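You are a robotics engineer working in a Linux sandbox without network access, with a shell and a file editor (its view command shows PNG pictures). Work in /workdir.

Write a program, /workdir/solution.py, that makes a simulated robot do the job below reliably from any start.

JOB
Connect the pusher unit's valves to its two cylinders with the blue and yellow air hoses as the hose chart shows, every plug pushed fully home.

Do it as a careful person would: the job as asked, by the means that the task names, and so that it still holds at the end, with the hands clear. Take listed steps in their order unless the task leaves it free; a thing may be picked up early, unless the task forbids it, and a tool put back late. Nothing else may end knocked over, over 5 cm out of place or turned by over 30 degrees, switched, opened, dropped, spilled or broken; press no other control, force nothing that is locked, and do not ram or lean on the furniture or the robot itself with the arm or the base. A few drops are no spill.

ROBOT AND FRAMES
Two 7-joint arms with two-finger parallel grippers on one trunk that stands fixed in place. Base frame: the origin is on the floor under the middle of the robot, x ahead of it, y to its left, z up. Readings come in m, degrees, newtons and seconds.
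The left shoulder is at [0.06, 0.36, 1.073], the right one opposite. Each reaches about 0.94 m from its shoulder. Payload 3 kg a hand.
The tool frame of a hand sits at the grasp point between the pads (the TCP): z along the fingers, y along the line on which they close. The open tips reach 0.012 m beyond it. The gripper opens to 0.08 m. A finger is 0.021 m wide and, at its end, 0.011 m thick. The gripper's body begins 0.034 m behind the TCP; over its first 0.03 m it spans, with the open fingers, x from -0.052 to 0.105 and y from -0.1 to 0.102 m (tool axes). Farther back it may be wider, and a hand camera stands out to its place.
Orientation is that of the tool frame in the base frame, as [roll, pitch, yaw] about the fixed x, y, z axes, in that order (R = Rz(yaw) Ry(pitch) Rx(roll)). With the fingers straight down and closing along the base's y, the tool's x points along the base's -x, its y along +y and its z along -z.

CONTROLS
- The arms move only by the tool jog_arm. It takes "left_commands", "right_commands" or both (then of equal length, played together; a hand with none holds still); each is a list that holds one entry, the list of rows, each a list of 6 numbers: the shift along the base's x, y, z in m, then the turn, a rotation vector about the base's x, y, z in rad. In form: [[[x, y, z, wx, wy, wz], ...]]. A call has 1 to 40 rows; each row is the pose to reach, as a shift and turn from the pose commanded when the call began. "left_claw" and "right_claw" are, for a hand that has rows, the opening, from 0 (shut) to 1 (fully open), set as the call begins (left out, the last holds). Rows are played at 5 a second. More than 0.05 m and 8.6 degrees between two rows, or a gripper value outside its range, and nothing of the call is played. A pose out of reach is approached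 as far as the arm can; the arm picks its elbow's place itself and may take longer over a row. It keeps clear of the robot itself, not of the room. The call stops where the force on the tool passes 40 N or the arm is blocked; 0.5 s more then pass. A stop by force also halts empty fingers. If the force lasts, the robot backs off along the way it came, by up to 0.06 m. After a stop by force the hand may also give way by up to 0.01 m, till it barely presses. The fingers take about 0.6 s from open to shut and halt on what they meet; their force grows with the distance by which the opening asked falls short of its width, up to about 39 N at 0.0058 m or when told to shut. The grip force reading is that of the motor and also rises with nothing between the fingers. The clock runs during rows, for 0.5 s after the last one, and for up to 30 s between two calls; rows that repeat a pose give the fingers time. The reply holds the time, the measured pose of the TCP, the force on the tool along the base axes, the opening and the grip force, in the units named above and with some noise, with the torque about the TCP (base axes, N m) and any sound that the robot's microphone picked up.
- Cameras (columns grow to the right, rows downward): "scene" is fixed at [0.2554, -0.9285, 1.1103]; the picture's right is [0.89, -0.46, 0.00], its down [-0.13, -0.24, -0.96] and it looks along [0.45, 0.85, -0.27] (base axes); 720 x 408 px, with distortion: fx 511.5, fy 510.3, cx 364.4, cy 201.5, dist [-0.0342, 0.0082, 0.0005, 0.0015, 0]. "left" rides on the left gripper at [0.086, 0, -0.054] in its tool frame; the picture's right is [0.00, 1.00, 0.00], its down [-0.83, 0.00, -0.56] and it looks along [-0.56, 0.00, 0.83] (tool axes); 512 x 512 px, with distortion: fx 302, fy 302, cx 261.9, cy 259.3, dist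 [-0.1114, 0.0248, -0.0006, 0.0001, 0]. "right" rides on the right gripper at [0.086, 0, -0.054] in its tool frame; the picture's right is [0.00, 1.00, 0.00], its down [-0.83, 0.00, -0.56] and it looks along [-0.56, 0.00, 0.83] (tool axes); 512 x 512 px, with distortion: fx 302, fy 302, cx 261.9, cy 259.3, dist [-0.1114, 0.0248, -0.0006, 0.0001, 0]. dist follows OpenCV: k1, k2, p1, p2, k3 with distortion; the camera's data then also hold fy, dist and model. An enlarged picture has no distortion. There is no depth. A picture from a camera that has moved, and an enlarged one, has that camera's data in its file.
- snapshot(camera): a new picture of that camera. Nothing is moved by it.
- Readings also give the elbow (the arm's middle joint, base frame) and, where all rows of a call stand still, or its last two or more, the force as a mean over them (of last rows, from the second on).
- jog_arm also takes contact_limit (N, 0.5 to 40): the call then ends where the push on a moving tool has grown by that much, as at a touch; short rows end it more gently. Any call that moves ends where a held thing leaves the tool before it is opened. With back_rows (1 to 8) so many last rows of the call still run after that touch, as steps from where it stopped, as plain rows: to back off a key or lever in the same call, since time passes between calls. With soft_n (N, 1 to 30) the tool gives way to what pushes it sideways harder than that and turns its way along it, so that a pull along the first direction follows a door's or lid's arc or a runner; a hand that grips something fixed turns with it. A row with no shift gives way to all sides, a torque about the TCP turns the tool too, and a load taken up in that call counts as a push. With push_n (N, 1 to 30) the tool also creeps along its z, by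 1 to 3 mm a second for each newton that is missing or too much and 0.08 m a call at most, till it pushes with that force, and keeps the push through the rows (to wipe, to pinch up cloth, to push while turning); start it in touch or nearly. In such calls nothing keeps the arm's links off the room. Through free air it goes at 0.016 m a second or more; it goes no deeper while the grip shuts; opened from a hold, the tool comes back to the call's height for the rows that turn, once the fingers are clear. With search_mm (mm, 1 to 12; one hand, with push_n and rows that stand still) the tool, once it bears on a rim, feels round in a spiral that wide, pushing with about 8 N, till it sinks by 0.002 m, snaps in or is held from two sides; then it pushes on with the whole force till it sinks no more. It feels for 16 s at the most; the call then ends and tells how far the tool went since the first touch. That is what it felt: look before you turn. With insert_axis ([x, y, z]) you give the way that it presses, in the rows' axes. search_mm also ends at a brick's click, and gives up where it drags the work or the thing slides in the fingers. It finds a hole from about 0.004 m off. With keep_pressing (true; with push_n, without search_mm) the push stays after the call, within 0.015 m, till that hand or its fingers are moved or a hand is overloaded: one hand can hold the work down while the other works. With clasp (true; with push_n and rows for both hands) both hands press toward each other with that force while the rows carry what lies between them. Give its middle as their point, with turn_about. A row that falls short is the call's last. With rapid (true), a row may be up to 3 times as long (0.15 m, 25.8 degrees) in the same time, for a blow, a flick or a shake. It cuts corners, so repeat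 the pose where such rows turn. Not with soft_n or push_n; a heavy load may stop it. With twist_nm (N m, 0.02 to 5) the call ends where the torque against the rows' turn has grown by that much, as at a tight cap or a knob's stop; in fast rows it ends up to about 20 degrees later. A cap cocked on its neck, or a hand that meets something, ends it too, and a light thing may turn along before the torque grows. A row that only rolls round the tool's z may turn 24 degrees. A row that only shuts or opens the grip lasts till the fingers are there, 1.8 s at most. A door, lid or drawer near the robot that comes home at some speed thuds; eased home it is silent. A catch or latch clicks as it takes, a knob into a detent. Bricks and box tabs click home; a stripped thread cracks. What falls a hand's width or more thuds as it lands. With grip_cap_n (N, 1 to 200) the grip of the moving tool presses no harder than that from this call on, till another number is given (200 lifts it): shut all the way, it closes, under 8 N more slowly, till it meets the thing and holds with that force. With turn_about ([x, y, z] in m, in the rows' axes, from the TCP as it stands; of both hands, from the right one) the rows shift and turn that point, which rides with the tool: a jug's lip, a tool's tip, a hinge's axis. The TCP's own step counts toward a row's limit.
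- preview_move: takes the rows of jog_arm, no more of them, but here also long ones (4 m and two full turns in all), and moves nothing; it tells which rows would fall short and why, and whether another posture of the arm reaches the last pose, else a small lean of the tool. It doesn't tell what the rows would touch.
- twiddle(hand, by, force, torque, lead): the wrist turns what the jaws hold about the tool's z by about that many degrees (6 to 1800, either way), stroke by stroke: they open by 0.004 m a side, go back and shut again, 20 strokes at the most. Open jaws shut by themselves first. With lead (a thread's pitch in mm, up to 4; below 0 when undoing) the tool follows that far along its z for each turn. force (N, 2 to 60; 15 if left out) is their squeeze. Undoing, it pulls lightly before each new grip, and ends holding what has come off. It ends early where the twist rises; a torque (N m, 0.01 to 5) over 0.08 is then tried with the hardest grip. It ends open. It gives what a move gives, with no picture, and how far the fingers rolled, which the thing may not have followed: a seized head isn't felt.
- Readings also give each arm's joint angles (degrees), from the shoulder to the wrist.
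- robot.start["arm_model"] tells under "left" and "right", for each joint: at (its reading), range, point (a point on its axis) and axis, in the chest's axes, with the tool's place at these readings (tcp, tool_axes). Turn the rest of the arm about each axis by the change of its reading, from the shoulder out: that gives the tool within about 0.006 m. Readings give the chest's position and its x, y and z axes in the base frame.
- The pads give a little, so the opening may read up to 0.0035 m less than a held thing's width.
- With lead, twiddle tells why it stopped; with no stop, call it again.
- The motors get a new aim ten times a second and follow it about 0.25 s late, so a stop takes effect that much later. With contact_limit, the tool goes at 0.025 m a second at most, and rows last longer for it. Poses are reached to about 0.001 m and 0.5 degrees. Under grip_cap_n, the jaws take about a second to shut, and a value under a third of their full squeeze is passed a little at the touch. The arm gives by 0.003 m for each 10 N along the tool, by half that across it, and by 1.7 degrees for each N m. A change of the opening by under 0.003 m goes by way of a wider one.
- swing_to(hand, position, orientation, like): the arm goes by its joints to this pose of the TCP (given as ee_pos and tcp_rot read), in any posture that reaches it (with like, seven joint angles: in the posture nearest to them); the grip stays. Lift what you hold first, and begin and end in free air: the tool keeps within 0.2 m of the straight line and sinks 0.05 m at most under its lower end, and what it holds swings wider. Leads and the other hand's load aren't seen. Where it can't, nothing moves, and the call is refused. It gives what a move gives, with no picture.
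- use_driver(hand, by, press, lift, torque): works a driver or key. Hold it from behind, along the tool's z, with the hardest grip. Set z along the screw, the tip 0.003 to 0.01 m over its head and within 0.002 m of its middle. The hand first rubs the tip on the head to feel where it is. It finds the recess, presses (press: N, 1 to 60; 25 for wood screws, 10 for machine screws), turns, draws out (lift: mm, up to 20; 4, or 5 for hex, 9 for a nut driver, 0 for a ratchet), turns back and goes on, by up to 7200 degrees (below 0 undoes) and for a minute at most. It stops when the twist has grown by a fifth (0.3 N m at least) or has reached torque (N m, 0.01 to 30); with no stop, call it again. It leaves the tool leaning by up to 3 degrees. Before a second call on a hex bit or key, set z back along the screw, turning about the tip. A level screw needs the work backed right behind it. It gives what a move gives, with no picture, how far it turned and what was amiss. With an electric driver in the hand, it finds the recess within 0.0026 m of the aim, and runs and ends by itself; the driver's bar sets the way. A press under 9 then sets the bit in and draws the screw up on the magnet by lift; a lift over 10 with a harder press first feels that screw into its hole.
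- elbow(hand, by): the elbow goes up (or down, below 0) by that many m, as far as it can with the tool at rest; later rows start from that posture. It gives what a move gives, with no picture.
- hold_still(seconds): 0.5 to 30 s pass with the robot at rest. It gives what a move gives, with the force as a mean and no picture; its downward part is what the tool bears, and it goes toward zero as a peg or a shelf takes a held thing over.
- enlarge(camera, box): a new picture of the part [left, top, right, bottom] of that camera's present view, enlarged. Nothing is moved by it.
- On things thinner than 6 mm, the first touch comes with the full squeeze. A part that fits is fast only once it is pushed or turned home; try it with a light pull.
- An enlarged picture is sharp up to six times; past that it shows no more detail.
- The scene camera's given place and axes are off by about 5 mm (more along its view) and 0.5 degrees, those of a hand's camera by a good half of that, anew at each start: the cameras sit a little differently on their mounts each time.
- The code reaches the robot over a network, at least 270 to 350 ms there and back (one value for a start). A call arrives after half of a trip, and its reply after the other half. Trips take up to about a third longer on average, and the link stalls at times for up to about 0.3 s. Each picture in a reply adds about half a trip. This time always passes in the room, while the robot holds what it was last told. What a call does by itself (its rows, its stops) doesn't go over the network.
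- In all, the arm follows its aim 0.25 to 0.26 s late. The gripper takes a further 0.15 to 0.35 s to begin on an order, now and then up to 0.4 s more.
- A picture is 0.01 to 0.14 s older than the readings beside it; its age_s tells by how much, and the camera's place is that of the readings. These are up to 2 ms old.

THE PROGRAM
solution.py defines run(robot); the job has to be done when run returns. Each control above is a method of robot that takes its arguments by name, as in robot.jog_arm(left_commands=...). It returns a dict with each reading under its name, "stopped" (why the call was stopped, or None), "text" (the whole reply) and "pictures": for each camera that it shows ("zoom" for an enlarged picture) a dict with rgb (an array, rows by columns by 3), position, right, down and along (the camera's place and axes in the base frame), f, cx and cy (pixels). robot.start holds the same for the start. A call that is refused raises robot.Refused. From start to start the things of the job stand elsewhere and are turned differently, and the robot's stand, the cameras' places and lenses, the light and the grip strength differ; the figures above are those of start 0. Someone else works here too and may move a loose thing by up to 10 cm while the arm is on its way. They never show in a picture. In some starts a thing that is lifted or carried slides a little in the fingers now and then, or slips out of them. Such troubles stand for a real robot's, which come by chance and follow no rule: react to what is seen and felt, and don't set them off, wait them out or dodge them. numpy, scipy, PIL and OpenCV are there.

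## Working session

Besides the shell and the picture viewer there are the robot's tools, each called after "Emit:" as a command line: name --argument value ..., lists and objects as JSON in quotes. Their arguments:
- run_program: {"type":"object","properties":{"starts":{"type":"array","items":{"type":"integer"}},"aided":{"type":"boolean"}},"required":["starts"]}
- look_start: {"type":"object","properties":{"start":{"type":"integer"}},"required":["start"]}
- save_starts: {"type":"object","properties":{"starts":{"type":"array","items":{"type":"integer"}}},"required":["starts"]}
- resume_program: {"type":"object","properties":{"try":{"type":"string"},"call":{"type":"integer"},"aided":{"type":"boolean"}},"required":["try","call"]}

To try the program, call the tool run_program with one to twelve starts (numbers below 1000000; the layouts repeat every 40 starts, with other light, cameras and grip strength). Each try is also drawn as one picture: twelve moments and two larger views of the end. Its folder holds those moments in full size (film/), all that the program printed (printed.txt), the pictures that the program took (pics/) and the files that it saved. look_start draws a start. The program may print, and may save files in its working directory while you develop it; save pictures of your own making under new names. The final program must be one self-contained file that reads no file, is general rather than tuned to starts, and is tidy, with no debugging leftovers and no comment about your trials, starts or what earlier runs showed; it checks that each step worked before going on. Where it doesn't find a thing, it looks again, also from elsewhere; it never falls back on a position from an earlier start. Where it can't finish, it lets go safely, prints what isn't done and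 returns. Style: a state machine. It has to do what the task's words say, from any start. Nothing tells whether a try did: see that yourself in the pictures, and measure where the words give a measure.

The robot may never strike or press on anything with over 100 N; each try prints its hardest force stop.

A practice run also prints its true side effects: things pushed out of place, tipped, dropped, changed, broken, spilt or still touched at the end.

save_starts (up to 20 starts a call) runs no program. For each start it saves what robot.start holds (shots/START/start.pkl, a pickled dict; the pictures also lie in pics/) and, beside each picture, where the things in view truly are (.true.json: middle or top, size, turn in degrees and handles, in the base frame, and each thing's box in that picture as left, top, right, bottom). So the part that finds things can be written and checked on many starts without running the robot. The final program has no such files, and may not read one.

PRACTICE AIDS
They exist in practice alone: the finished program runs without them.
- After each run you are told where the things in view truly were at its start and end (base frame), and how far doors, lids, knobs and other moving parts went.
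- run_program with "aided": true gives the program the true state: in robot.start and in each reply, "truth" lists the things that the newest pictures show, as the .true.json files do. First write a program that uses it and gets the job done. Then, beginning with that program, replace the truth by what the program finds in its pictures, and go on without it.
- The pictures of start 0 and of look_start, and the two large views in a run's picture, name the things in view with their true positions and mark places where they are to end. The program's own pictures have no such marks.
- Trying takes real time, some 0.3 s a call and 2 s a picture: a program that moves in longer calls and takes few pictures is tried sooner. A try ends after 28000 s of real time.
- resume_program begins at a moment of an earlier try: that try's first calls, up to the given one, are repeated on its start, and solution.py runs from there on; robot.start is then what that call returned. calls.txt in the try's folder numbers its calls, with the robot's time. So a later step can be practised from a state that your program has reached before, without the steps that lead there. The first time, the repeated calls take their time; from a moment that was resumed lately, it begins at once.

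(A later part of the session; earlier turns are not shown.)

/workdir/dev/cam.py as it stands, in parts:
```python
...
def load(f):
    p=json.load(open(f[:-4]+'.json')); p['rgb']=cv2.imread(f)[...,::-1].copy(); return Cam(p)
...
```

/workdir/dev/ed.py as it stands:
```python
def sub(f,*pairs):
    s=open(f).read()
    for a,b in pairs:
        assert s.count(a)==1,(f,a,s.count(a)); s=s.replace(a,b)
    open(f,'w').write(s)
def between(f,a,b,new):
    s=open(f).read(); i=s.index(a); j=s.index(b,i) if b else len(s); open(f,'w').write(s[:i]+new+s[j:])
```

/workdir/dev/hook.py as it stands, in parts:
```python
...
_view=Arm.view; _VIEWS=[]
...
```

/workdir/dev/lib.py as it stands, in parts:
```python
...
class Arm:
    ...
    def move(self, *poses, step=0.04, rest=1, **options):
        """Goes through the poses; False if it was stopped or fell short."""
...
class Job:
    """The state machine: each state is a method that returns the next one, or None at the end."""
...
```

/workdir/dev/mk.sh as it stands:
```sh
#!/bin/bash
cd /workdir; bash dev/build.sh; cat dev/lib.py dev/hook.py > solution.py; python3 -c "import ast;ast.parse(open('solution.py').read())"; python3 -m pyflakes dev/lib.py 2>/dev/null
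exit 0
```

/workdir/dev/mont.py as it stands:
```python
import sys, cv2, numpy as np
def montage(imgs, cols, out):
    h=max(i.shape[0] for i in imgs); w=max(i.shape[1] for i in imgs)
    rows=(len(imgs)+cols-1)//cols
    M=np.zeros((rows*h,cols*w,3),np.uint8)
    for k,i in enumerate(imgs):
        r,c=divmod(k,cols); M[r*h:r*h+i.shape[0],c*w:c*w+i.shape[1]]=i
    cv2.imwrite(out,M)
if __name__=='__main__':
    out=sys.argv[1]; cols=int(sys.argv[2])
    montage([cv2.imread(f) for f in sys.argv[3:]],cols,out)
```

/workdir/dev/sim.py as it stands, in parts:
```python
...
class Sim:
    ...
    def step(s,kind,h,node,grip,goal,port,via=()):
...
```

Emit:
run_program --starts '[30,31,34,35,37,38,39,24]'

```text
start 30: the program ran to its end; ended at 812 s after 258 calls; force stops 0; side effects: none; picture: runs/021_start30/film.png
truly, at the start (base frame, m): blue air hose middle [0.717, -0.269, 0.747]; blue hose plug middle [0.789, -0.091, 0.747], turned 162.0 degrees; blue hose plug middle [0.653, -0.45, 0.747], turned -18.0 degrees; yellow air hose middle [0.731, -0.093, 0.743]; yellow hose plug middle [0.731, 0.098, 0.747], turned -7.0 degrees; yellow hose plug middle [0.765, -0.281, 0.747], turned -165.0 degrees; blue air hose middle [0.679, -0.095, 0.743]; blue hose plug middle [0.675, 0.097, 0.747], turned 2.0 degrees; blue hose plug middle [0.669, -0.287, 0.747], turned 174.0 degrees; yellow air hose middle [0.742, -0.196, 0.745]; yellow hose plug middle [0.756, -0.005, 0.747], turned -179.0 degrees; yellow hose plug middle [0.709, -0.385, 0.747], turned -16.0 degrees; guide pillar middle [0.7, 0.225, 0.784], turned 0.0 degrees; guide pillar middle [0.75, 0.225, 0.784], turned 0.0 degrees; guide pillar middle [0.8, 0.225, 0.784], turned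 0.0 degrees; thick guide pillar middle [0.85, 0.225, 0.784], turned 0.0 degrees
truly, at the end (base frame, m): blue air hose middle [0.688, -0.247, 0.757]; blue hose plug middle [0.787, -0.295, 0.776], turned 89.0 degrees; blue hose plug middle [0.787, -0.198, 0.776], turned 91.0 degrees; yellow air hose middle [0.695, -0.07, 0.762]; yellow hose plug middle [0.787, -0.162, 0.776], turned -56.0 degrees; yellow hose plug middle [0.787, 0.025, 0.776], turned 95.0 degrees; blue air hose middle [0.687, -0.098, 0.757]; blue hose plug middle [0.787, -0.126, 0.776], turned -89.0 degrees; blue hose plug middle [0.787, -0.065, 0.776], turned 106.0 degrees; yellow air hose middle [0.691, -0.308, 0.761]; yellow hose plug middle [0.787, -0.385, 0.775], turned -89.0 degrees; yellow hose plug middle [0.787, -0.234, 0.776], turned -90.0 degrees; bronze filter middle [0.705, -0.62, 0.757], turned 0.0 degrees; bronze filter middle [0.755, -0.62, 0.757], turned 0.0 degrees; bronze filter middle [0.805, -0.62, 0.757], turned 0.0 degrees; pick head body middle [0.625, -0.78, 0.769], turned -84.0 degrees
Done: 1A to pusher 1 OUT.
Done: 1B to pusher 1 BACK.
Done: 2A to pusher 2 OUT.
Done: 2B to pusher 2 BACK.
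 rake 2A 2OUT 1A rake 1OUT 2B 2BACK 1B 1BACK | real 1268

start 31: the program ran to its end; ended at 876 s after 283 calls; force stops 0; side effects: none; picture: runs/021_start31/film.png
truly, at the start (base frame, m): blue air hose middle [0.702, -0.023, 0.743]; blue hose plug middle [0.714, 0.168, 0.747], turned 177.0 degrees; blue hose plug middle [0.691, -0.215, 0.747], turned -3.0 degrees; yellow air hose middle [0.596, -0.13, 0.743]; yellow hose plug middle [0.624, 0.06, 0.747], turned 172.0 degrees; yellow hose plug middle [0.569, -0.32, 0.747], turned -8.0 degrees; blue air hose middle [0.654, -0.162, 0.743]; blue hose plug middle [0.661, 0.03, 0.747], turned 178.0 degrees; blue hose plug middle [0.648, -0.354, 0.747], turned -2.0 degrees; yellow air hose middle [0.707, -0.198, 0.743]; yellow hose plug middle [0.732, -0.007, 0.747], turned 173.0 degrees; yellow hose plug middle [0.684, -0.388, 0.747], turned -7.0 degrees; guide pillar middle [0.7, 0.275, 0.784], turned 0.0 degrees; guide pillar middle [0.75, 0.275, 0.784], turned 0.0 degrees; guide pillar middle [0.8, 0.275, 0.784], turned 0.0 degrees; cavity insert middle [0.62, 0.365, 0.752], turned 6.0 degrees
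truly, at the end (base frame, m): blue air hose middle [0.687, -0.048, 0.759]; blue hose plug middle [0.787, -0.076, 0.776], turned -90.0 degrees; blue hose plug middle [0.787, -0.015, 0.776], turned 82.0 degrees; yellow air hose middle [0.692, -0.258, 0.758]; yellow hose plug middle [0.787, -0.335, 0.776], turned -89.0 degrees; yellow hose plug middle [0.787, -0.184, 0.776], turned -90.0 degrees; blue air hose middle [0.688, -0.197, 0.758]; blue hose plug middle [0.787, -0.245, 0.776], turned -90.0 degrees; blue hose plug middle [0.787, -0.148, 0.776], turned -91.0 degrees; yellow air hose middle [0.696, -0.02, 0.757]; yellow hose plug middle [0.787, 0.075, 0.776], turned -80.0 degrees; yellow hose plug middle [0.787, -0.112, 0.776], turned 92.0 degrees; bronze filter middle [0.705, -0.57, 0.757], turned 0.0 degrees; bronze filter middle [0.755, -0.57, 0.757], turned 0.0 degrees; bronze filter middle [0.805, -0.57, 0.757], turned 0.0 degrees
Done: 1A to pusher 1 OUT.
Done: 1B to pusher 1 BACK.
Done: 2A to pusher 2 OUT.
Done: 2B to pusher 2 BACK.
 rake 2B 2BACK p 1B 1BACK 2A 2OUT? 1A 1OUT | real 1357

start 34: the program ran to its end; ended at 1715 s after 545 calls; force stops 0; side effects: none; picture: runs/021_start34/film.png
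truly, at the start (base frame, m): blue air hose middle [0.704, -0.267, 0.743]; blue hose plug middle [0.75, -0.081, 0.747], turned 166.0 degrees; blue hose plug middle [0.66, -0.454, 0.747], turned -14.0 degrees; yellow air hose middle [0.597, -0.148, 0.743]; yellow hose plug middle [0.621, 0.042, 0.747], turned 173.0 degrees; yellow hose plug middle [0.575, -0.339, 0.747], turned -7.0 degrees; blue air hose middle [0.675, -0.135, 0.743]; blue hose plug middle [0.684, 0.057, 0.747], turned 178.0 degrees; blue hose plug middle [0.668, -0.326, 0.747], turned -2.0 degrees; yellow air hose middle [0.771, -0.126, 0.743]; yellow hose plug middle [0.773, 0.066, 0.747], turned 180.0 degrees; yellow hose plug middle [0.771, -0.318, 0.747], turned 0.0 degrees; guide pillar middle [0.7, 0.225, 0.784], turned 0.0 degrees; guide pillar middle [0.75, 0.225, 0.784], turned 0.0 degrees; guide pillar middle [0.8, 0.225, 0.784], turned 0.0 degrees; thick guide pillar middle [0.85, 0.225, 0.784], turned 0.0 degrees
truly, at the end (base frame, m): blue air hose middle [0.688, -0.244, 0.757]; blue hose plug middle [0.787, -0.295, 0.776], turned 88.0 degrees; blue hose plug middle [0.787, -0.198, 0.776], turned 93.0 degrees; yellow air hose middle [0.704, -0.053, 0.762]; yellow hose plug middle [0.787, -0.162, 0.776], turned 88.0 degrees; yellow hose plug middle [0.787, 0.025, 0.776], turned 86.0 degrees; blue air hose middle [0.687, -0.098, 0.758]; blue hose plug middle [0.787, -0.126, 0.776], turned 94.0 degrees; blue hose plug middle [0.787, -0.065, 0.776], turned 93.0 degrees; yellow air hose middle [0.771, -0.126, 0.743]; yellow hose plug middle [0.773, 0.066, 0.747], turned 180.0 degrees; yellow hose plug middle [0.771, -0.318, 0.747], turned 0.0 degrees; bronze filter middle [0.705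, -0.62, 0.757], turned 0.0 degrees; bronze filter middle [0.755, -0.62, 0.757], turned 0.0 degrees; bronze filter middle [0.805, -0.62, 0.757], turned 0.0 degrees; pick head body middle [0.625, -0.78, 0.769], turned -84.0 degrees
Done: 1A to pusher 1 OUT.
Done: 1B to pusher 1 BACK.
Done: 2A to pusher 2 OUT.
Not done: the hose from 2B to pusher 2 BACK.
 p 1B? T? T 1BACK 2A 2OUT 1A 1OUT | real 2498

start 35: the program ran to its end; ended at 1157 s after 367 calls; force stops 0; side effects: none; picture: runs/021_start35/film.png
truly, at the start (base frame, m): blue air hose middle [0.609, -0.117, 0.743]; blue hose plug middle [0.631, 0.073, 0.747], turned 174.0 degrees; blue hose plug middle [0.589, -0.308, 0.747], turned -6.0 degrees; yellow air hose middle [0.653, -0.243, 0.743]; yellow hose plug middle [0.692, -0.056, 0.747], turned 168.0 degrees; yellow hose plug middle [0.615, -0.432, 0.747], turned -12.0 degrees; blue air hose middle [0.729, -0.259, 0.743]; blue hose plug middle [0.737, -0.067, 0.747], turned 178.0 degrees; blue hose plug middle [0.724, -0.451, 0.747], turned -2.0 degrees; yellow air hose middle [0.715, -0.078, 0.743]; yellow hose plug middle [0.716, 0.114, 0.747], turned -180.0 degrees; yellow hose plug middle [0.717, -0.27, 0.747], turned 0.0 degrees; guide pillar middle [0.7, 0.225, 0.784], turned 0.0 degrees; guide pillar middle [0.75, 0.225, 0.784], turned 0.0 degrees; guide pillar middle [0.8, 0.225, 0.784], turned 0.0 degrees; cavity insert middle [0.62, 0.315, 0.752], turned 6.0 degrees
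truly, at the end (base frame, m): blue air hose middle [0.688, -0.244, 0.758]; blue hose plug middle [0.787, -0.295, 0.776], turned 92.0 degrees; blue hose plug middle [0.787, -0.198, 0.776], turned -90.0 degrees; yellow air hose middle [0.695, -0.071, 0.762]; yellow hose plug middle [0.787, 0.025, 0.776], turned -85.0 degrees; yellow hose plug middle [0.787, -0.162, 0.776], turned 96.0 degrees; blue air hose middle [0.687, -0.097, 0.757]; blue hose plug middle [0.787, -0.065, 0.776], turned 78.0 degrees; blue hose plug middle [0.787, -0.126, 0.776], turned 90.0 degrees; yellow air hose middle [0.692, -0.309, 0.757]; yellow hose plug middle [0.787, -0.385, 0.776], turned -71.0 degrees; yellow hose plug middle [0.787, -0.234, 0.776], turned -90.0 degrees; guide pillar middle [0.7, 0.225, 0.784], turned 0.0 degrees; guide pillar middle [0.75, 0.225, 0.784], turned 0.0 degrees; guide pillar middle [0.8, 0.225, 0.784], turned 0.0 degrees; cavity insert middle [0.62, 0.315, 0.752], turned 6.0 degrees
Done: 1A to pusher 1 OUT.
Done: 1B to pusher 1 BACK.
Done: 2A to pusher 2 OUT.
Done: 2B to pusher 2 BACK.
 rake 1A rake rake p 1OUT 2B 2BACK 2A 2OUT p[grip>set_] t p[approach>set_] t 1B 1BACK? | real 1669

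start 37: the program ran to its end; ended at 1154 s after 363 calls; force stops 0; side effects: none; picture: runs/021_start37/film.png
truly, at the start (base frame, m): blue air hose middle [0.6, -0.113, 0.743]; blue hose plug middle [0.598, 0.079, 0.747], turned -179.0 degrees; blue hose plug middle [0.604, -0.305, 0.747], turned 1.0 degrees; yellow air hose middle [0.68, -0.298, 0.743]; yellow hose plug middle [0.619, -0.116, 0.747], turned -159.0 degrees; yellow hose plug middle [0.727, -0.484, 0.747], turned 10.0 degrees; blue air hose middle [0.683, -0.261, 0.745]; blue hose plug middle [0.69, -0.07, 0.747], turned 2.0 degrees; blue hose plug middle [0.655, -0.451, 0.747], turned 169.0 degrees; yellow air hose middle [0.743, -0.196, 0.743]; yellow hose plug middle [0.747, -0.004, 0.747], turned 179.0 degrees; yellow hose plug middle [0.742, -0.388, 0.747], turned -1.0 degrees; guide pillar middle [0.7, 0.225, 0.784], turned 0.0 degrees; guide pillar middle [0.75, 0.225, 0.784], turned 0.0 degrees; cavity insert middle [0.62, 0.315, 0.752], turned 6.0 degrees; guide pillar middle [0.8, 0.225, 0.784], turned 0.0 degrees
truly, at the end (base frame, m): blue air hose middle [0.688, -0.245, 0.758]; blue hose plug middle [0.787, -0.295, 0.776], turned 88.0 degrees; blue hose plug middle [0.787, -0.198, 0.776], turned 90.0 degrees; yellow air hose middle [0.692, -0.308, 0.758]; yellow hose plug middle [0.787, -0.385, 0.776], turned -89.0 degrees; yellow hose plug middle [0.787, -0.234, 0.776], turned -90.0 degrees; blue air hose middle [0.688, -0.089, 0.757]; blue hose plug middle [0.787, -0.126, 0.776], turned -89.0 degrees; blue hose plug middle [0.787, -0.065, 0.776], turned -96.0 degrees; yellow air hose middle [0.694, -0.07, 0.762]; yellow hose plug middle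 [0.787, -0.162, 0.776], turned 89.0 degrees; yellow hose plug middle [0.787, 0.025, 0.776], turned 90.0 degrees; bronze filter middle [0.705, -0.62, 0.757], turned 0.0 degrees; bronze filter middle [0.755, -0.62, 0.757], turned 0.0 degrees; bronze filter middle [0.805, -0.62, 0.757], turned 0.0 degrees; pick head body middle [0.625, -0.78, 0.769], turned -84.0 degrees
Done: 1A to pusher 1 OUT.
Done: 1B to pusher 1 BACK.
Done: 2A to pusher 2 OUT.
Done: 2B to pusher 2 BACK.
 rake p 2B 2BACK 2A 2OUT 1A[inspect>take] t 1A rake rake 1OUT p 1B 1BACK | real 1599

start 38: the program ran to its end; ended at 992 s after 314 calls; force stops 0; side effects: none; picture: runs/021_start38/film.png
truly, at the start (base frame, m): blue air hose middle [0.674, -0.205, 0.745]; blue hose plug middle [0.596, -0.034, 0.747], turned -146.0 degrees; blue hose plug middle [0.698, -0.392, 0.747], turned -4.0 degrees; yellow air hose middle [0.59, -0.103, 0.743]; yellow hose plug middle [0.604, 0.087, 0.747], turned 167.0 degrees; yellow hose plug middle [0.607, -0.294, 0.747], turned 8.0 degrees; blue air hose middle [0.706, -0.096, 0.743]; blue hose plug middle [0.772, 0.084, 0.747], turned -18.0 degrees; blue hose plug middle [0.625, -0.269, 0.747], turned 155.0 degrees; yellow air hose middle [0.707, -0.127, 0.747]; yellow hose plug middle [0.68, 0.063, 0.747], turned 8.0 degrees; yellow hose plug middle [0.721, -0.318, 0.747], turned -176.0 degrees; bronze filter middle [0.705, -0.62, 0.757], turned 0.0 degrees; bronze filter middle [0.755, -0.62, 0.757], turned 0.0 degrees; guide pillar middle [0.7, 0.225, 0.784], turned 0.0 degrees
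truly, at the end (base frame, m): blue air hose middle [0.689, -0.241, 0.758]; blue hose plug middle [0.787, -0.295, 0.776], turned -89.0 degrees; blue hose plug middle [0.787, -0.198, 0.776], turned -91.0 degrees; yellow air hose middle [0.696, -0.071, 0.757]; yellow hose plug middle [0.787, -0.162, 0.776], turned -104.0 degrees; yellow hose plug middle [0.787, 0.025, 0.776], turned 92.0 degrees; blue air hose middle [0.687, -0.097, 0.758]; blue hose plug middle [0.787, -0.126, 0.776], turned -32.0 degrees; blue hose plug middle [0.787, -0.065, 0.776], turned 91.0 degrees; yellow air hose middle [0.691, -0.309, 0.76]; yellow hose plug middle [0.787, -0.234, 0.776], turned 89.0 degrees; yellow hose plug middle [0.787, -0.385, 0.776], turned -107.0 degrees; bronze filter middle [0.705, -0.62, 0.757], turned 0.0 degrees; bronze filter middle [0.755, -0.62, 0.757], turned 0.0 degrees; bronze filter middle [0.805, -0.62, 0.757], turned 0.0 degrees
Done: 1A to pusher 1 OUT.
Done: 1B to pusher 1 BACK.
Done: 2A to pusher 2 OUT.
Done: 2B to pusher 2 BACK.
 1B 1BACK rake p p 2A 2OUT p 2B 2BACK 1A 1OUT | real 1496

start 39: the program ran to its end; ended at 886 s after 281 calls; force stops 0; side effects: none; picture: runs/021_start39/film.png
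truly, at the start (base frame, m): blue air hose middle [0.578, -0.159, 0.743]; blue hose plug middle [0.574, 0.033, 0.747], turned -178.0 degrees; blue hose plug middle [0.585, -0.351, 0.747], turned 2.0 degrees; yellow air hose middle [0.743, -0.211, 0.745]; yellow hose plug middle [0.746, -0.024, 0.747], turned -169.0 degrees; yellow hose plug middle [0.669, -0.381, 0.747], turned -49.0 degrees; blue air hose middle [0.713, -0.242, 0.743]; blue hose plug middle [0.661, -0.057, 0.747], turned -170.0 degrees; blue hose plug middle [0.772, -0.424, 0.747], turned 18.0 degrees; yellow air hose middle [0.692, -0.038, 0.745]; yellow hose plug middle [0.727, 0.148, 0.747], turned -3.0 degrees; yellow hose plug middle [0.603, -0.204, 0.747], turned 147.0 degrees; guide pillar middle [0.7, 0.275, 0.784], turned 0.0 degrees; guide pillar middle [0.75, 0.275, 0.784], turned 0.0 degrees; bronze filter middle [0.705, -0.57, 0.757], turned 0.0 degrees
truly, at the end (base frame, m): blue air hose middle [0.688, -0.196, 0.758]; blue hose plug middle [0.787, -0.148, 0.776], turned 89.0 degrees; blue hose plug middle [0.787, -0.245, 0.776], turned -98.0 degrees; yellow air hose middle [0.696, -0.02, 0.758]; yellow hose plug middle [0.787, 0.075, 0.776], turned -89.0 degrees; yellow hose plug middle [0.787, -0.112, 0.776], turned -90.0 degrees; blue air hose middle [0.687, -0.047, 0.758]; blue hose plug middle [0.787, -0.076, 0.776], turned -89.0 degrees; blue hose plug middle [0.787, -0.015, 0.776], turned -99.0 degrees; yellow air hose middle [0.692, -0.259, 0.758]; yellow hose plug middle [0.787, -0.184, 0.776], turned 90.0 degrees; yellow hose plug middle [0.787, -0.335, 0.776], turned 92.0 degrees; bronze filter middle [0.705, -0.57, 0.757], turned 0.0 degrees; bronze filter middle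 [0.755, -0.57, 0.757], turned 0.0 degrees; bronze filter middle [0.805, -0.57, 0.757], turned 0.0 degrees; pick head body middle [0.625, -0.73, 0.769], turned -84.0 degrees
Done: 1A to pusher 1 OUT.
Done: 1B to pusher 1 BACK.
Done: 2A to pusher 2 OUT.
Done: 2B to pusher 2 BACK.
 rake 2B 2BACK 2A 2OUT p p 1B 1BACK 1A 1OUT | real 1322

start 24: the program ran to its end; ended at 1010 s after 324 calls; force stops 0; side effects: none; picture: runs/021_start24/film.png
truly, at the start (base frame, m): blue air hose middle [0.607, -0.074, 0.743]; blue hose plug middle [0.632, 0.117, 0.747], turned 173.0 degrees; blue hose plug middle [0.585, -0.264, 0.747], turned -7.0 degrees; yellow air hose middle [0.689, -0.269, 0.745]; yellow hose plug middle [0.764, -0.092, 0.747], turned 165.0 degrees; yellow hose plug middle [0.621, -0.448, 0.747], turned -20.0 degrees; blue air hose middle [0.675, -0.2, 0.745]; blue hose plug middle [0.67, -0.008, 0.747], turned -2.0 degrees; blue hose plug middle [0.681, -0.392, 0.747], turned -175.0 degrees; yellow air hose middle [0.718, -0.177, 0.743]; yellow hose plug middle [0.735, 0.014, 0.747], turned 172.0 degrees; yellow hose plug middle [0.705, -0.369, 0.747], turned -6.0 degrees; guide pillar middle [0.7, 0.225, 0.784], turned 0.0 degrees; guide pillar middle [0.75, 0.225, 0.784], turned 0.0 degrees; guide pillar middle [0.8, 0.225, 0.784], turned 0.0 degrees; thick guide pillar middle [0.85, 0.225, 0.784], turned 0.0 degrees
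truly, at the end (base frame, m): blue air hose middle [0.688, -0.246, 0.757]; blue hose plug middle [0.787, -0.295, 0.776], turned 88.0 degrees; blue hose plug middle [0.787, -0.198, 0.776], turned 90.0 degrees; yellow air hose middle [0.695, -0.067, 0.765]; yellow hose plug middle [0.787, 0.025, 0.776], turned -93.0 degrees; yellow hose plug middle [0.787, -0.162, 0.776], turned -89.0 degrees; blue air hose middle [0.687, -0.095, 0.757]; blue hose plug middle [0.787, -0.126, 0.776], turned -88.0 degrees; blue hose plug middle [0.787, -0.065, 0.776], turned -128.0 degrees; yellow air hose middle [0.691, -0.307, 0.761]; yellow hose plug middle [0.787, -0.234, 0.776], turned 90.0 degrees; yellow hose plug middle [0.787, -0.385, 0.776], turned -97.0 degrees; guide pillar middle [0.7, 0.225, 0.784], turned 0.0 degrees; guide pillar middle [0.75, 0.225, 0.784], turned 0.0 degrees; guide pillar middle [0.8, 0.225, 0.784], turned 0.0 degrees; thick guide pillar middle [0.85, 0.225, 0.784], turned 0.0 degrees
Done: 1A to pusher 1 OUT.
Done: 1B to pusher 1 BACK.
Done: 2A to pusher 2 OUT.
Done: 2B to pusher 2 BACK.
 p rake 2A rake 2OUT 1A 1OUT p p 1B 1BACK 2B 2BACK | real 1530
```

```bash
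cd /workdir; cat /tmp/reh_v2.txt; ls /tmp/reh | grep -c v2; python3 dev/tails.py runs/021_* | tail -32; OMP_NUM_THREADS=1 python3 dev/logv.py runs/021_start34
```

```text
34 ok 18 rL2ppLrrrrrrL(3)2t2L2
41
021_start24 2A lane -0.15 x -0.039 dx 0.111 dy 0.270 z 0.006 head 48 (model 75) pitch ['-0.4']
021_start24 1A lane -0.16 x -0.168 dx -0.008 dy 0.274 z 0.005 head 88 (model 78) pitch ['0.3']
021_start24 1B lane -0.15 x -0.141 dx 0.009 dy 0.284 z 0.006 head 80 (model 75) pitch ['1.3']
021_start24 2B lane -0.15 x -0.140 dx 0.010 dy 0.282 z 0.005 head 80 (model 75) pitch ['0.4']
021_start30 2A lane -0.16 x -0.152 dx 0.008 dy 0.288 z 0.004 head 85 (model 78) pitch ['2.4']
021_start30 1A lane -0.16 x -0.080 dx 0.080 dy 0.265 z 0.006 head 53 (model 78) pitch ['-1.5']
021_start30 2B lane -0.15 x -0.138 dx 0.012 dy 0.277 z 0.005 head 83 (model 75) pitch ['1.1']
021_start30 1B lane -0.17 x -0.158 dx 0.012 dy 0.278 z 0.005 head 83 (model 82) pitch ['0.0']
021_start31 2B lane -0.17 x -0.235 dx -0.065 dy 0.250 z 0.005 head 111 (model 82) pitch ['1.5']
021_start31 1B lane -0.20 x -0.203 dx -0.003 dy 0.263 z 0.006 head 96 (model 95) pitch ['1.3']
021_start31 2A lane -0.17 x -0.172 dx -0.002 dy 0.273 z 0.005 head 90 (model 82) pitch ['1.9']
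021_start31 1A lane -0.16 x -0.157 dx 0.003 dy 0.278 z 0.005 head 84 (model 78) pitch ['0.0']
021_start34 2A lane -0.16 x -0.180 dx -0.020 dy 0.277 z 0.005 head 91 (model 78) pitch ['-0.4']
021_start34 1A lane -0.16 x -0.186 dx -0.026 dy 0.275 z 0.007 head 95 (model 78) pitch ['1.1']
021_start35 1A lane -0.16 x -0.094 dx 0.066 dy 0.280 z 0.005 head 64 (model 78) pitch ['0.8']
021_start35 2B lane -0.13 x -0.129 dx 0.001 dy 0.287 z 0.006 head 80 (model 68) pitch ['1.5']
021_start35 2A lane -0.13 x -0.128 dx 0.002 dy 0.277 z 0.005 head 71 (model 68) pitch ['0.0']
021_start35 1B lane -0.17 x -0.167 dx 0.003 dy 0.274 z 0.005 head 85 (model 82) pitch ['0.0']
021_start37 2B lane -0.18 x -0.201 dx -0.021 dy 0.265 z 0.006 head 95 (model 86) pitch ['0.9']
021_start37 2A lane -0.19 x -0.218 dx -0.028 dy 0.262 z 0.007 head 102 (model 91) pitch ['-3.5']
021_start37 1A lane -0.16 x -0.170 dx -0.010 dy 0.278 z 0.008 head 102 (model 78) pitch ['1.9']
021_start37 1B lane -0.17 x -0.172 dx -0.002 dy 0.278 z 0.007 head 86 (model 82) pitch ['1.3']
021_start38 1B lane -0.18 x -0.190 dx -0.010 dy 0.269 z 0.006 head 91 (model 86) pitch ['5.5']
021_start38 2A lane -0.13 x -0.125 dx 0.005 dy 0.284 z 0.007 head 79 (model 68) pitch ['-1.5']
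021_start38 2B lane -0.15 x -0.145 dx 0.005 dy 0.280 z 0.006 head 81 (model 75) pitch ['-0.2']
021_start38 1A lane -0.16 x -0.141 dx 0.019 dy 0.280 z 0.005 head 80 (model 78) pitch ['3.3']
021_start39 2B lane -0.15 x -0.147 dx 0.003 dy 0.281 z 0.006 head 82 (model 75) pitch ['0.6']
021_start39 2A lane -0.19 x -0.178 dx 0.012 dy 0.270 z 0.005 head 89 (model 91) pitch ['2.4']
021_start39 1B lane -0.17 x -0.164 dx 0.006 dy 0.285 z 0.006 head 87 (model 82) pitch ['3.5']
021_start39 1A lane -0.16 x -0.159 dx 0.001 dy 0.278 z 0.006 head 86 (model 78) pitch ['0.4']
30 mean [-1.62e-01  6.00e-03  2.75e-01  8.42e+01] std [1.6000e-02 3.2000e-02 8.0000e-03 1.2792e+01]
```

View /workdir/dev/m.png

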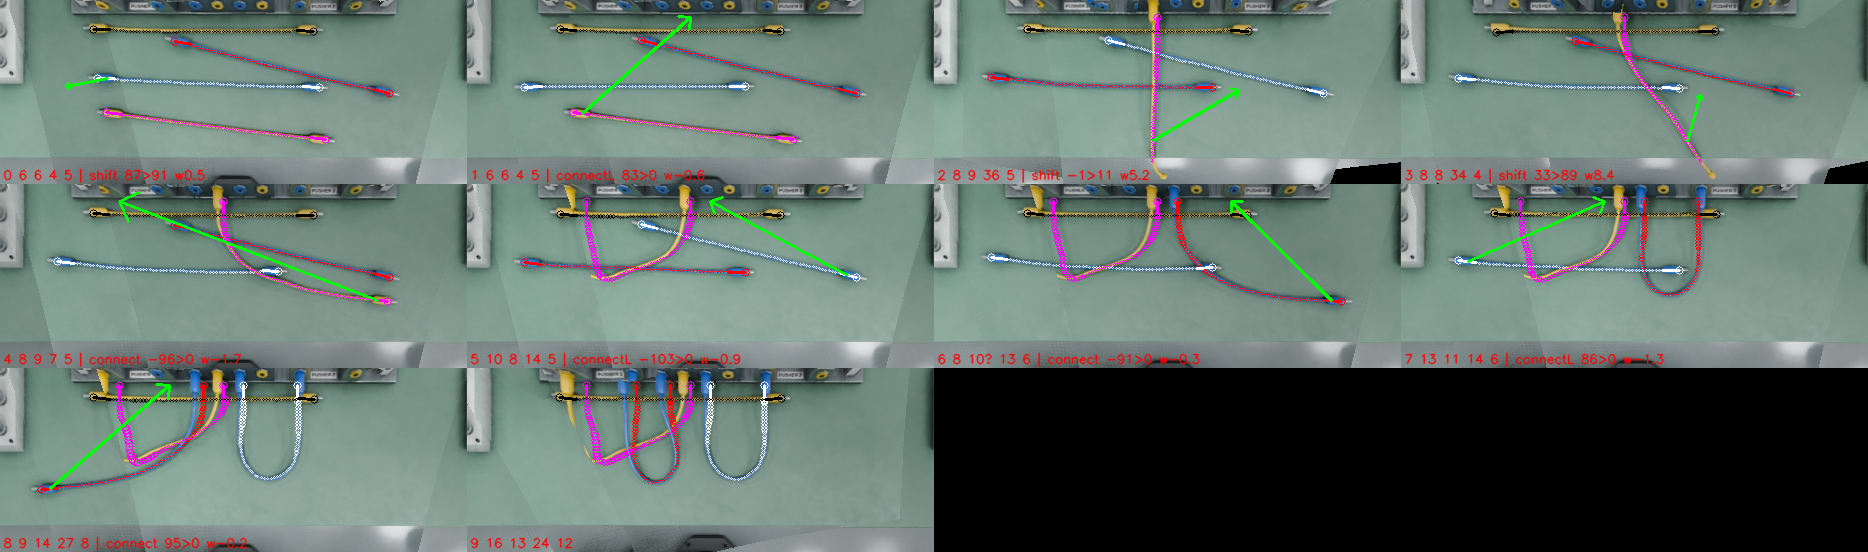

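```bash
cd /workdir; cat > /tmp/p.py <<'EOF'
import sys; sys.path.insert(0,'dev')
from ed import *
sub('dev/tails.py',("re.findall(r'held:.*dp (\\S+)',blocks[k]))","re.findall(r'held:.*dp (\\S+)',blocks[k])+[np.round(e[4][[0,1,3]],2).tolist()])"))
EOF
python3 /tmp/p.py; python3 dev/tails.py runs/02[01]_* | awk '{print $1,$2,$4,$8,$14,$19,$20,$21,$22}' | sort -k4 -g | tr -d "[]',"| column -t | sed -n '1,12p;36,50p'; grep -n -A12 "^lift" runs/021_start34/log.txt | head -24 | cut -c1-180
```

```text
73:lift (call 49)
74-   play 50 27 -> [-0.17, 0.2106, 0.35] [82.6, 20.0] at [-0.1698, 0.2106, 0.3502] [82.8, 19.7] w 0.0125 F [-0.1, 0.0, -0.9] {'contact_limit': 8} t 154.5  
75-lay_out (call 50)
76-   play 51 21 -> [-0.1448, 0.1817, 0.35] [-58.4, -7.7] at [-0.145, 0.1825, 0.3493] [-58.2, -7.5] w 0.0126 F [0.7, 0.1, -1.0] {} t 159.5  
77-   play 52 10 -> [-0.162, 0.218, 0.35] [-84.0, -20.0] at [-0.1621, 0.2164, 0.3507] [-84.4, -20.1] w 0.0126 F [0.5, -0.2, -1.0] {} t 162.3  
78-   play 53 30 -> [-0.162, -0.017, 0.04] [-48.0, 20.0] at [-0.1618, -0.0161, 0.0399] [-48.1, 20.0] w 0.0125 F [-0.4, 0.3, 0.3] {} t 169.1  
79-carry (call 53)
80-   play 54 8 -> [-0.073, 0.018, 0.035] [0.0, 20.3] at [-0.0724, 0.0174, 0.0351] [0.4, 20.3] w 0.0125 F [-0.3, -0.4, 0.1] {'contact_limit': 10} t 174.1  
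81-inspect (call 54)
82-   play 55 5 -> [-0.046, 0.018, 0.0206] [0.0, 20.3] at [-0.0464, 0.0183, 0.0198] [-0.1, 20.5] w 0.0125 F [-0.2, -0.8, -0.2] {'contact_limit': 8} t 176.3  
83-   view 16 call 56
84-   held: d [-0.0, 0.8, -0.9] tip [-0.0, 0.8, -0.7] dp 0.9 q 0.77
85-line_up (call 56)
--
238:lift (call 158)
239-   play 159 26 -> [-0.1329, -0.2618, 0.35] [-103.9, 20.0] at [-0.1331, -0.2619, 0.3505] [-103.9, 20.1] w 0.0125 F [0.1, -0.3, -0.3] {'contact_limit': 8} t 501.5  
240-lay_out (call 159)
241-   play 160 20 -> [-0.1027, -0.2289, 0.35] [37.0, 0.0] at [-0.1021, -0.2288, 0.3489] [36.8, 0.0] w 0.0125 F [0.3, -0.3, -0.5] {} t 506.3  
242-   play 161 13 -> [-0.132, -0.218, 0.35] [84.0, -20.0] at [-0.1314, -0.2181, 0.3498] [84.3, -20.0] w 0.0126 F [-0.4, 0.7, -0.4] {} t 509.8  
243-   play 162 30 -> [-0.132, 0.017, 0.04] [48.0, 20.0] at [-0.1327, 0.0166, 0.0403] [48.0, 19.8] w 0.0125 F [0.2, -0.5, -0.2] {} t 516.5  
244-carry (call 162)
245-   play 163 8 -> [-0.073, -0.018, 0.035] [0.0, 20.0] at [-0.0735, -0.0169, 0.0355] [0.1, 20.1] w 0.0125 F [0.6, 0.1, 0.6] {'contact_limit': 10} t 520.3  
246-inspect (call 163)
247-   play 164 5 -> [-0.046, -0.018, 0.0213] [0.0, 20.0] at [-0.0455, -0.0187, 0.0211] [-0.3, 19.9] w 0.0125 F [0.2, 0.8, 0.7] {'contact_limit': 8} t 522.5  bash: column: command not found
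```

```bash
cd /workdir; python3 dev/tails.py runs/02[01]_* | tr -d "[]'," | awk '{print $1,$2,"lane",$4,"dx",$8,"head",$14,"from",$19,$20,$21}' | sort -k6 -g 
```

```text
021_start31 2B lane -0.17 dx -0.065 head 111 from -0.23 -0.18 -99.63
020_start30 1B lane -0.19 dx -0.042 head 121 from -0.21 0.32 67.69
020_start33 2B lane -0.16 dx -0.039 head 98 from -0.19 -0.25 -104.82
020_start33 2A lane -0.19 dx -0.036 head 104 from -0.21 -0.08 -103.94
021_start37 2A lane -0.19 dx -0.028 head 102 from -0.2 -0.11 -92.34
020_start31 1A lane -0.16 dx -0.026 head 95 from -0.12 0.29 93.77
021_start34 1A lane -0.16 dx -0.026 head 95 from -0.11 0.3 85.76
021_start37 2B lane -0.18 dx -0.021 head 95 from -0.18 -0.3 -79.45
021_start34 2A lane -0.16 dx -0.020 head 91 from -0.13 -0.26 -103.08
020_start30 2B lane -0.15 dx -0.019 head 89 from -0.18 -0.29 -97.28
020_start33 1B lane -0.17 dx -0.015 head 90 from -0.12 -0.3 -103.63
020_start32 2A lane -0.18 dx -0.014 head 95 from -0.17 -0.28 -103.26
020_start31 2A lane -0.19 dx -0.013 head 98 from -0.15 -0.21 -92.04
020_start30 2A lane -0.18 dx -0.010 head 93 from -0.11 0.28 80.02
020_start31 2B lane -0.17 dx -0.010 head 91 from -0.18 0.18 82.75
021_start37 1A lane -0.16 dx -0.010 head 102 from -0.17 0.35 66.71
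021_start38 1B lane -0.18 dx -0.010 head 91 from -0.19 0.26 76.68
020_start30 1A lane -0.17 dx -0.008 head 91 from -0.2 -0.26 -93.77
021_start24 1A lane -0.16 dx -0.008 head 88 from -0.15 0.28 85.37
020_start32 1B lane -0.14 dx -0.007 head 82 from -0.2 -0.16 -97.08
020_start33 1A lane -0.16 dx -0.005 head 88 from -0.16 0.24 98.81
021_start31 1B lane -0.20 dx -0.003 head 96 from -0.12 -0.31 -100.64
021_start31 2A lane -0.17 dx -0.002 head 90 from -0.15 -0.21 -91.93
021_start37 1B lane -0.17 dx -0.002 head 86 from -0.19 0.16 104.33
020_start32 1A lane -0.16 dx 0.000 head 86 from -0.21 0.28 92.14
021_start35 2B lane -0.13 dx 0.001 head 80 from -0.11 -0.28 -85.81
021_start39 1A lane -0.16 dx 0.001 head 86 from -0.21 0.18 109.02
021_start35 2A lane -0.13 dx 0.002 head 71 from -0.21 -0.12 -97.16
021_start31 1A lane -0.16 dx 0.003 head 84 from -0.14 0.31 79.19
021_start35 1B lane -0.17 dx 0.003 head 85 from -0.18 -0.33 -108.85
021_start39 2B lane -0.15 dx 0.003 head 82 from -0.16 0.27 100.11
021_start38 2A lane -0.13 dx 0.005 head 79 from -0.11 -0.21 -68.96
021_start38 2B lane -0.15 dx 0.005 head 81 from -0.19 0.26 107.68
021_start39 1B lane -0.17 dx 0.006 head 87 from -0.15 -0.26 -98.62
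020_start32 2B lane -0.13 dx 0.008 head 78 from -0.15 0.25 107.68
021_start30 2A lane -0.16 dx 0.008 head 85 from -0.2 -0.25 -92.94
021_start24 1B lane -0.15 dx 0.009 head 80 from -0.21 -0.28 -97.21
021_start24 2B lane -0.15 dx 0.010 head 80 from -0.18 0.23 98.01
021_start30 1B lane -0.17 dx 0.012 head 83 from -0.17 0.25 113.99
021_start30 2B lane -0.15 dx 0.012 head 83 from -0.21 -0.18 -107.36
021_start39 2A lane -0.19 dx 0.012 head 89 from -0.22 0.15 91.86
45 mean lane -1.0000e-03 dx 1.7000e-02 head  from   
021_start38 1A lane -0.16 dx 0.019 head 80 from -0.11 0.11 76.02
021_start35 1A lane -0.16 dx 0.066 head 64 from -0.13 -0.28 -105.76
021_start30 1A lane -0.16 dx 0.080 head 53 from -0.12 0.27 94.69
021_start24 2A lane -0.15 dx 0.111 head 48 from -0.21 -0.07 -97.31
```

```bash
cd /workdir; cat > dev/probe3.py <<'EOF'

def _lay(self):
    arm=self.arm; out=[]
    def watch(tag,n):
        for k in range(n):
            r=self.robot.snapshot(camera='right'); v=_view(arm,r['pictures']['right']); out.append((tag,r.get('clock'),r['pictures']['right'].get('age_s'),v.rgb,v.K,v.dist,(v.camera.p,v.camera.R),np.array(v.masks[self.step.hose.colour]>0.5)))
    arm.move(*self.way[2:4], step=0.012, rest=6); watch('a',22)
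    back=self.way[1].copy(); back[4]=-20
    arm.move(self.way[2],back,step=0.012,rest=1); watch('b',12)
    _pk.dump(out,open('swing.pkl','wb'))
    self.steps=100; self.attempts=9
    return _l0(self)
_l0=Job.lay_out; _lay.__name__='lay_out'; Job.lay_out=_lay
EOF
cat dev/lib.py dev/hook.py dev/probe3.py > solution.py; cat /tmp/reh_v2.txt
```

```text
34 ok 18 rL2ppLrrrrrrL(3)2t2L2
```

Emit:
run_program --starts '[34]'

```text
start 34: the program ran to its end; ended at 215 s after 103 calls; force stops 0; side effects: none; picture: runs/022_start34/film.png
truly, at the start (base frame, m): blue air hose middle [0.704, -0.267, 0.743]; blue hose plug middle [0.75, -0.081, 0.747], turned 166.0 degrees; blue hose plug middle [0.66, -0.454, 0.747], turned -14.0 degrees; yellow air hose middle [0.597, -0.148, 0.743]; yellow hose plug middle [0.621, 0.042, 0.747], turned 173.0 degrees; yellow hose plug middle [0.575, -0.339, 0.747], turned -7.0 degrees; blue air hose middle [0.675, -0.135, 0.743]; blue hose plug middle [0.684, 0.057, 0.747], turned 178.0 degrees; blue hose plug middle [0.668, -0.326, 0.747], turned -2.0 degrees; yellow air hose middle [0.771, -0.126, 0.743]; yellow hose plug middle [0.773, 0.066, 0.747], turned 180.0 degrees; yellow hose plug middle [0.771, -0.318, 0.747], turned 0.0 degrees; guide pillar middle [0.7, 0.225, 0.784], turned 0.0 degrees; guide pillar middle [0.75, 0.225, 0.784], turned 0.0 degrees; guide pillar middle [0.8, 0.225, 0.784], turned 0.0 degrees; thick guide pillar middle [0.85, 0.225, 0.784], turned 0.0 degrees
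truly, at the end (base frame, m): blue air hose middle [0.704, -0.267, 0.743]; blue hose plug middle [0.75, -0.081, 0.747], turned 166.0 degrees; blue hose plug middle [0.66, -0.454, 0.747], turned -14.0 degrees; yellow air hose middle [0.577, -0.031, 0.744]; yellow hose plug middle [0.629, -0.206, 0.747], turned 51.0 degrees; yellow hose plug middle [0.586, 0.159, 0.747], turned 167.0 degrees; blue air hose middle [0.666, -0.055, 0.743]; blue hose plug middle [0.661, 0.137, 0.747], turned -178.0 degrees; blue hose plug middle [0.67, -0.247, 0.747], turned 1.0 degrees; yellow air hose middle [0.771, -0.126, 0.743]; yellow hose plug middle [0.773, 0.066, 0.747], turned 180.0 degrees; yellow hose plug middle [0.771, -0.318, 0.747], turned 0.0 degrees; guide pillar middle [0.7, 0.225, 0.784], turned 0.0 degrees; guide pillar middle [0.75, 0.225, 0.784], turned 0.0 degrees; guide pillar middle [0.8, 0.225, 0.784], turned 0.0 degrees; thick guide pillar middle [0.85, 0.225, 0.784], turned 0.0 degrees
Not done: the hose from 1A to pusher 1 OUT.
Not done: the hose from 1B to pusher 1 BACK.
Not done: the hose from 2A to pusher 2 OUT.
Not done: the hose from 2B to pusher 2 BACK.
 p 1B | real 223
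```

```bash
cd /workdir; bash dev/mk.sh; cat > dev/swing.py <<'EOF'
import sys,pickle; sys.path.insert(0,'/workdir/dev')
import numpy as np,cv2,lib as L
from io_ import *
O=pickle.load(open(sys.argv[1]+'/swing.pkl','rb'))
print([(o[0],o[1]) for o in O])
montage([cv2.resize(o[3][...,::-1],None,fx=0.4,fy=0.4,interpolation=cv2.INTER_AREA) for o in O],9,'dev/m.png')
EOF
python3 dev/swing.py runs/022_start34
```

```text
[('a', None), ('a', None), ('a', None), ('a', None), ('a', None), ('a', None), ('a', None), ('a', None), ('a', None), ('a', None), ('a', None), ('a', None), ('a', None), ('a', None), ('a', None), ('a', None), ('a', None), ('a', None), ('a', None), ('a', None), ('a', None), ('a', None), ('b', None), ('b', None), ('b', None), ('b', None), ('b', None), ('b', None), ('b', None), ('b', None), ('b', None), ('b', None), ('b', None), ('b', None)]
```

View /workdir/dev/m.png

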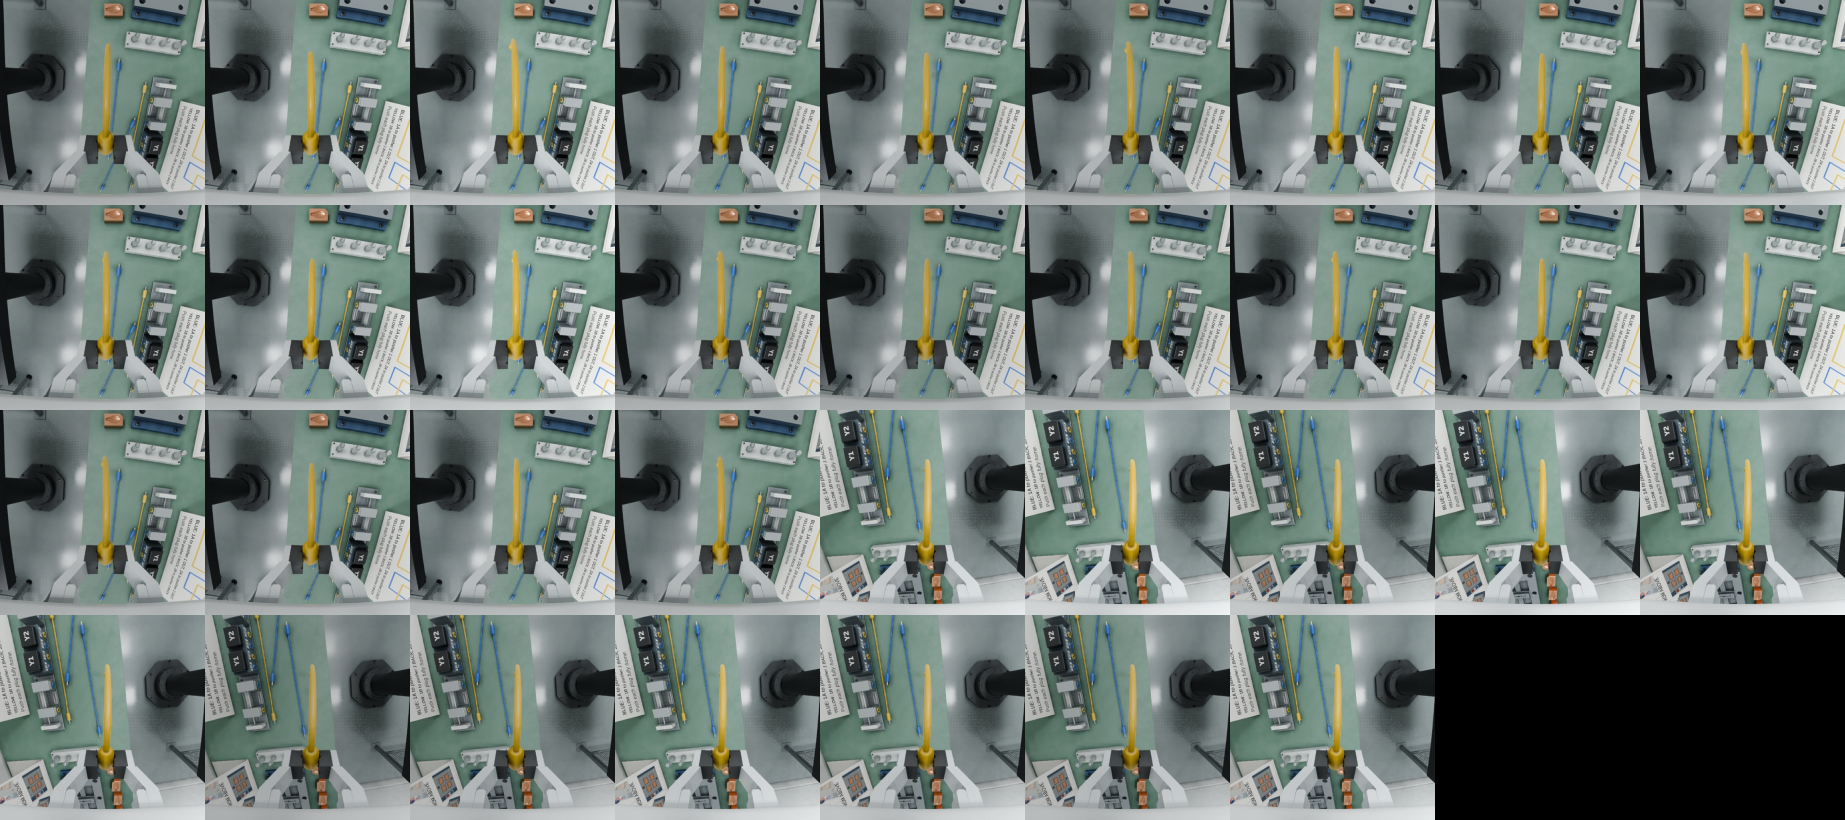

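```bash
cd /workdir; cat /tmp/reh_v2.txt; ls runs/019_start0/pics | grep scene; cat dev/t15.py | head -40
```

```text
34 ok 18 rL2ppLrrrrrrL(3)2t2L2
49 slow 49 rL2rL(2)2rrrr!!!!!!!!!!!!!!!!!!!!!!!!!!!!!!!!!!!!!!!!
000_scene.json
000_scene.png
104_scene.json
104_scene.png
106_scene.json
106_scene.png
109_scene.json
109_scene.png
110_scene.json
110_scene.png
111_scene.json
111_scene.png
112_scene.json
112_scene.png
114_scene.json
114_scene.png
115_scene.json
115_scene.png
116_scene.json
116_scene.png
120_scene.json
120_scene.png
# fit the rehearsal model to the logged steps
from sim import *
import collections,itertools
D=pickle.load(open('dev/steps.pkl','rb'))
def kind(d):
    st=d['st']; s=bool(d['ports'][st[2]][0])
    if st[1]=='shift': return ('S' if s else 'L')+('plug' if st[3] in (2,32) else 'tube')
    if st[1]=='connect': return 'second' if s else 'first'
    return st[1]
def apart(d):
    k=d['st'][2]; return all(np.linalg.norm(d['before'][k][:,None,:2]-b[:,:2],axis=-1).min()>0.012 for i,b in enumerate(d['before']) if i!=k)
D=[d for d in D if len(d['before'])==4 and all(d['good']) and all(a is not None and a[1] for a in d['after']) and d['run'][:3]>='012']
def ev(S,d):
    st=d['st']; k=st[2]
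    far=[b if i==k or not ONLY else np.c_[np.linspace(0.5,0.5,35)-0.03*i,np.linspace(0,0.415,35),np.full(35,T+0.007)] for i,b in enumerate(d['before'])]
    S.set(far,[p if i==k or not ONLY else (None,None) for i,p in enumerate(d['ports'])]); S.wait(0.1); S.step(st[1],k,st[3],st[4],st[5],st[6]); n=S.nodes()
    return min(np.linalg.norm(n[k,:,:2]-d['after'][k][0][:,:2],axis=1).max(),0.1)
ONLY=True
if __name__=='__main__':
    sets={k:[d for d in D if kind(d)==k and apart(d)][:12] for k in ('Lplug','Ltube','Splug','Stube','first','rake')}; print({k:len(v) for k,v in sets.items()})
    for kw in eval(sys.argv[1]):
        S=Sim(**kw); t=time.time(); E={k:[ev(S,d) for d in v] for k,v in sets.items()}
        print(kw,' '.join('%s %4.1f'%(k,1000*np.mean(e)) for k,e in E.items() if e),'| all %.1f'%(1000*np.mean(sum(E.values(),[]))),'t %.0f'%(time.time()-t),flush=True)
```

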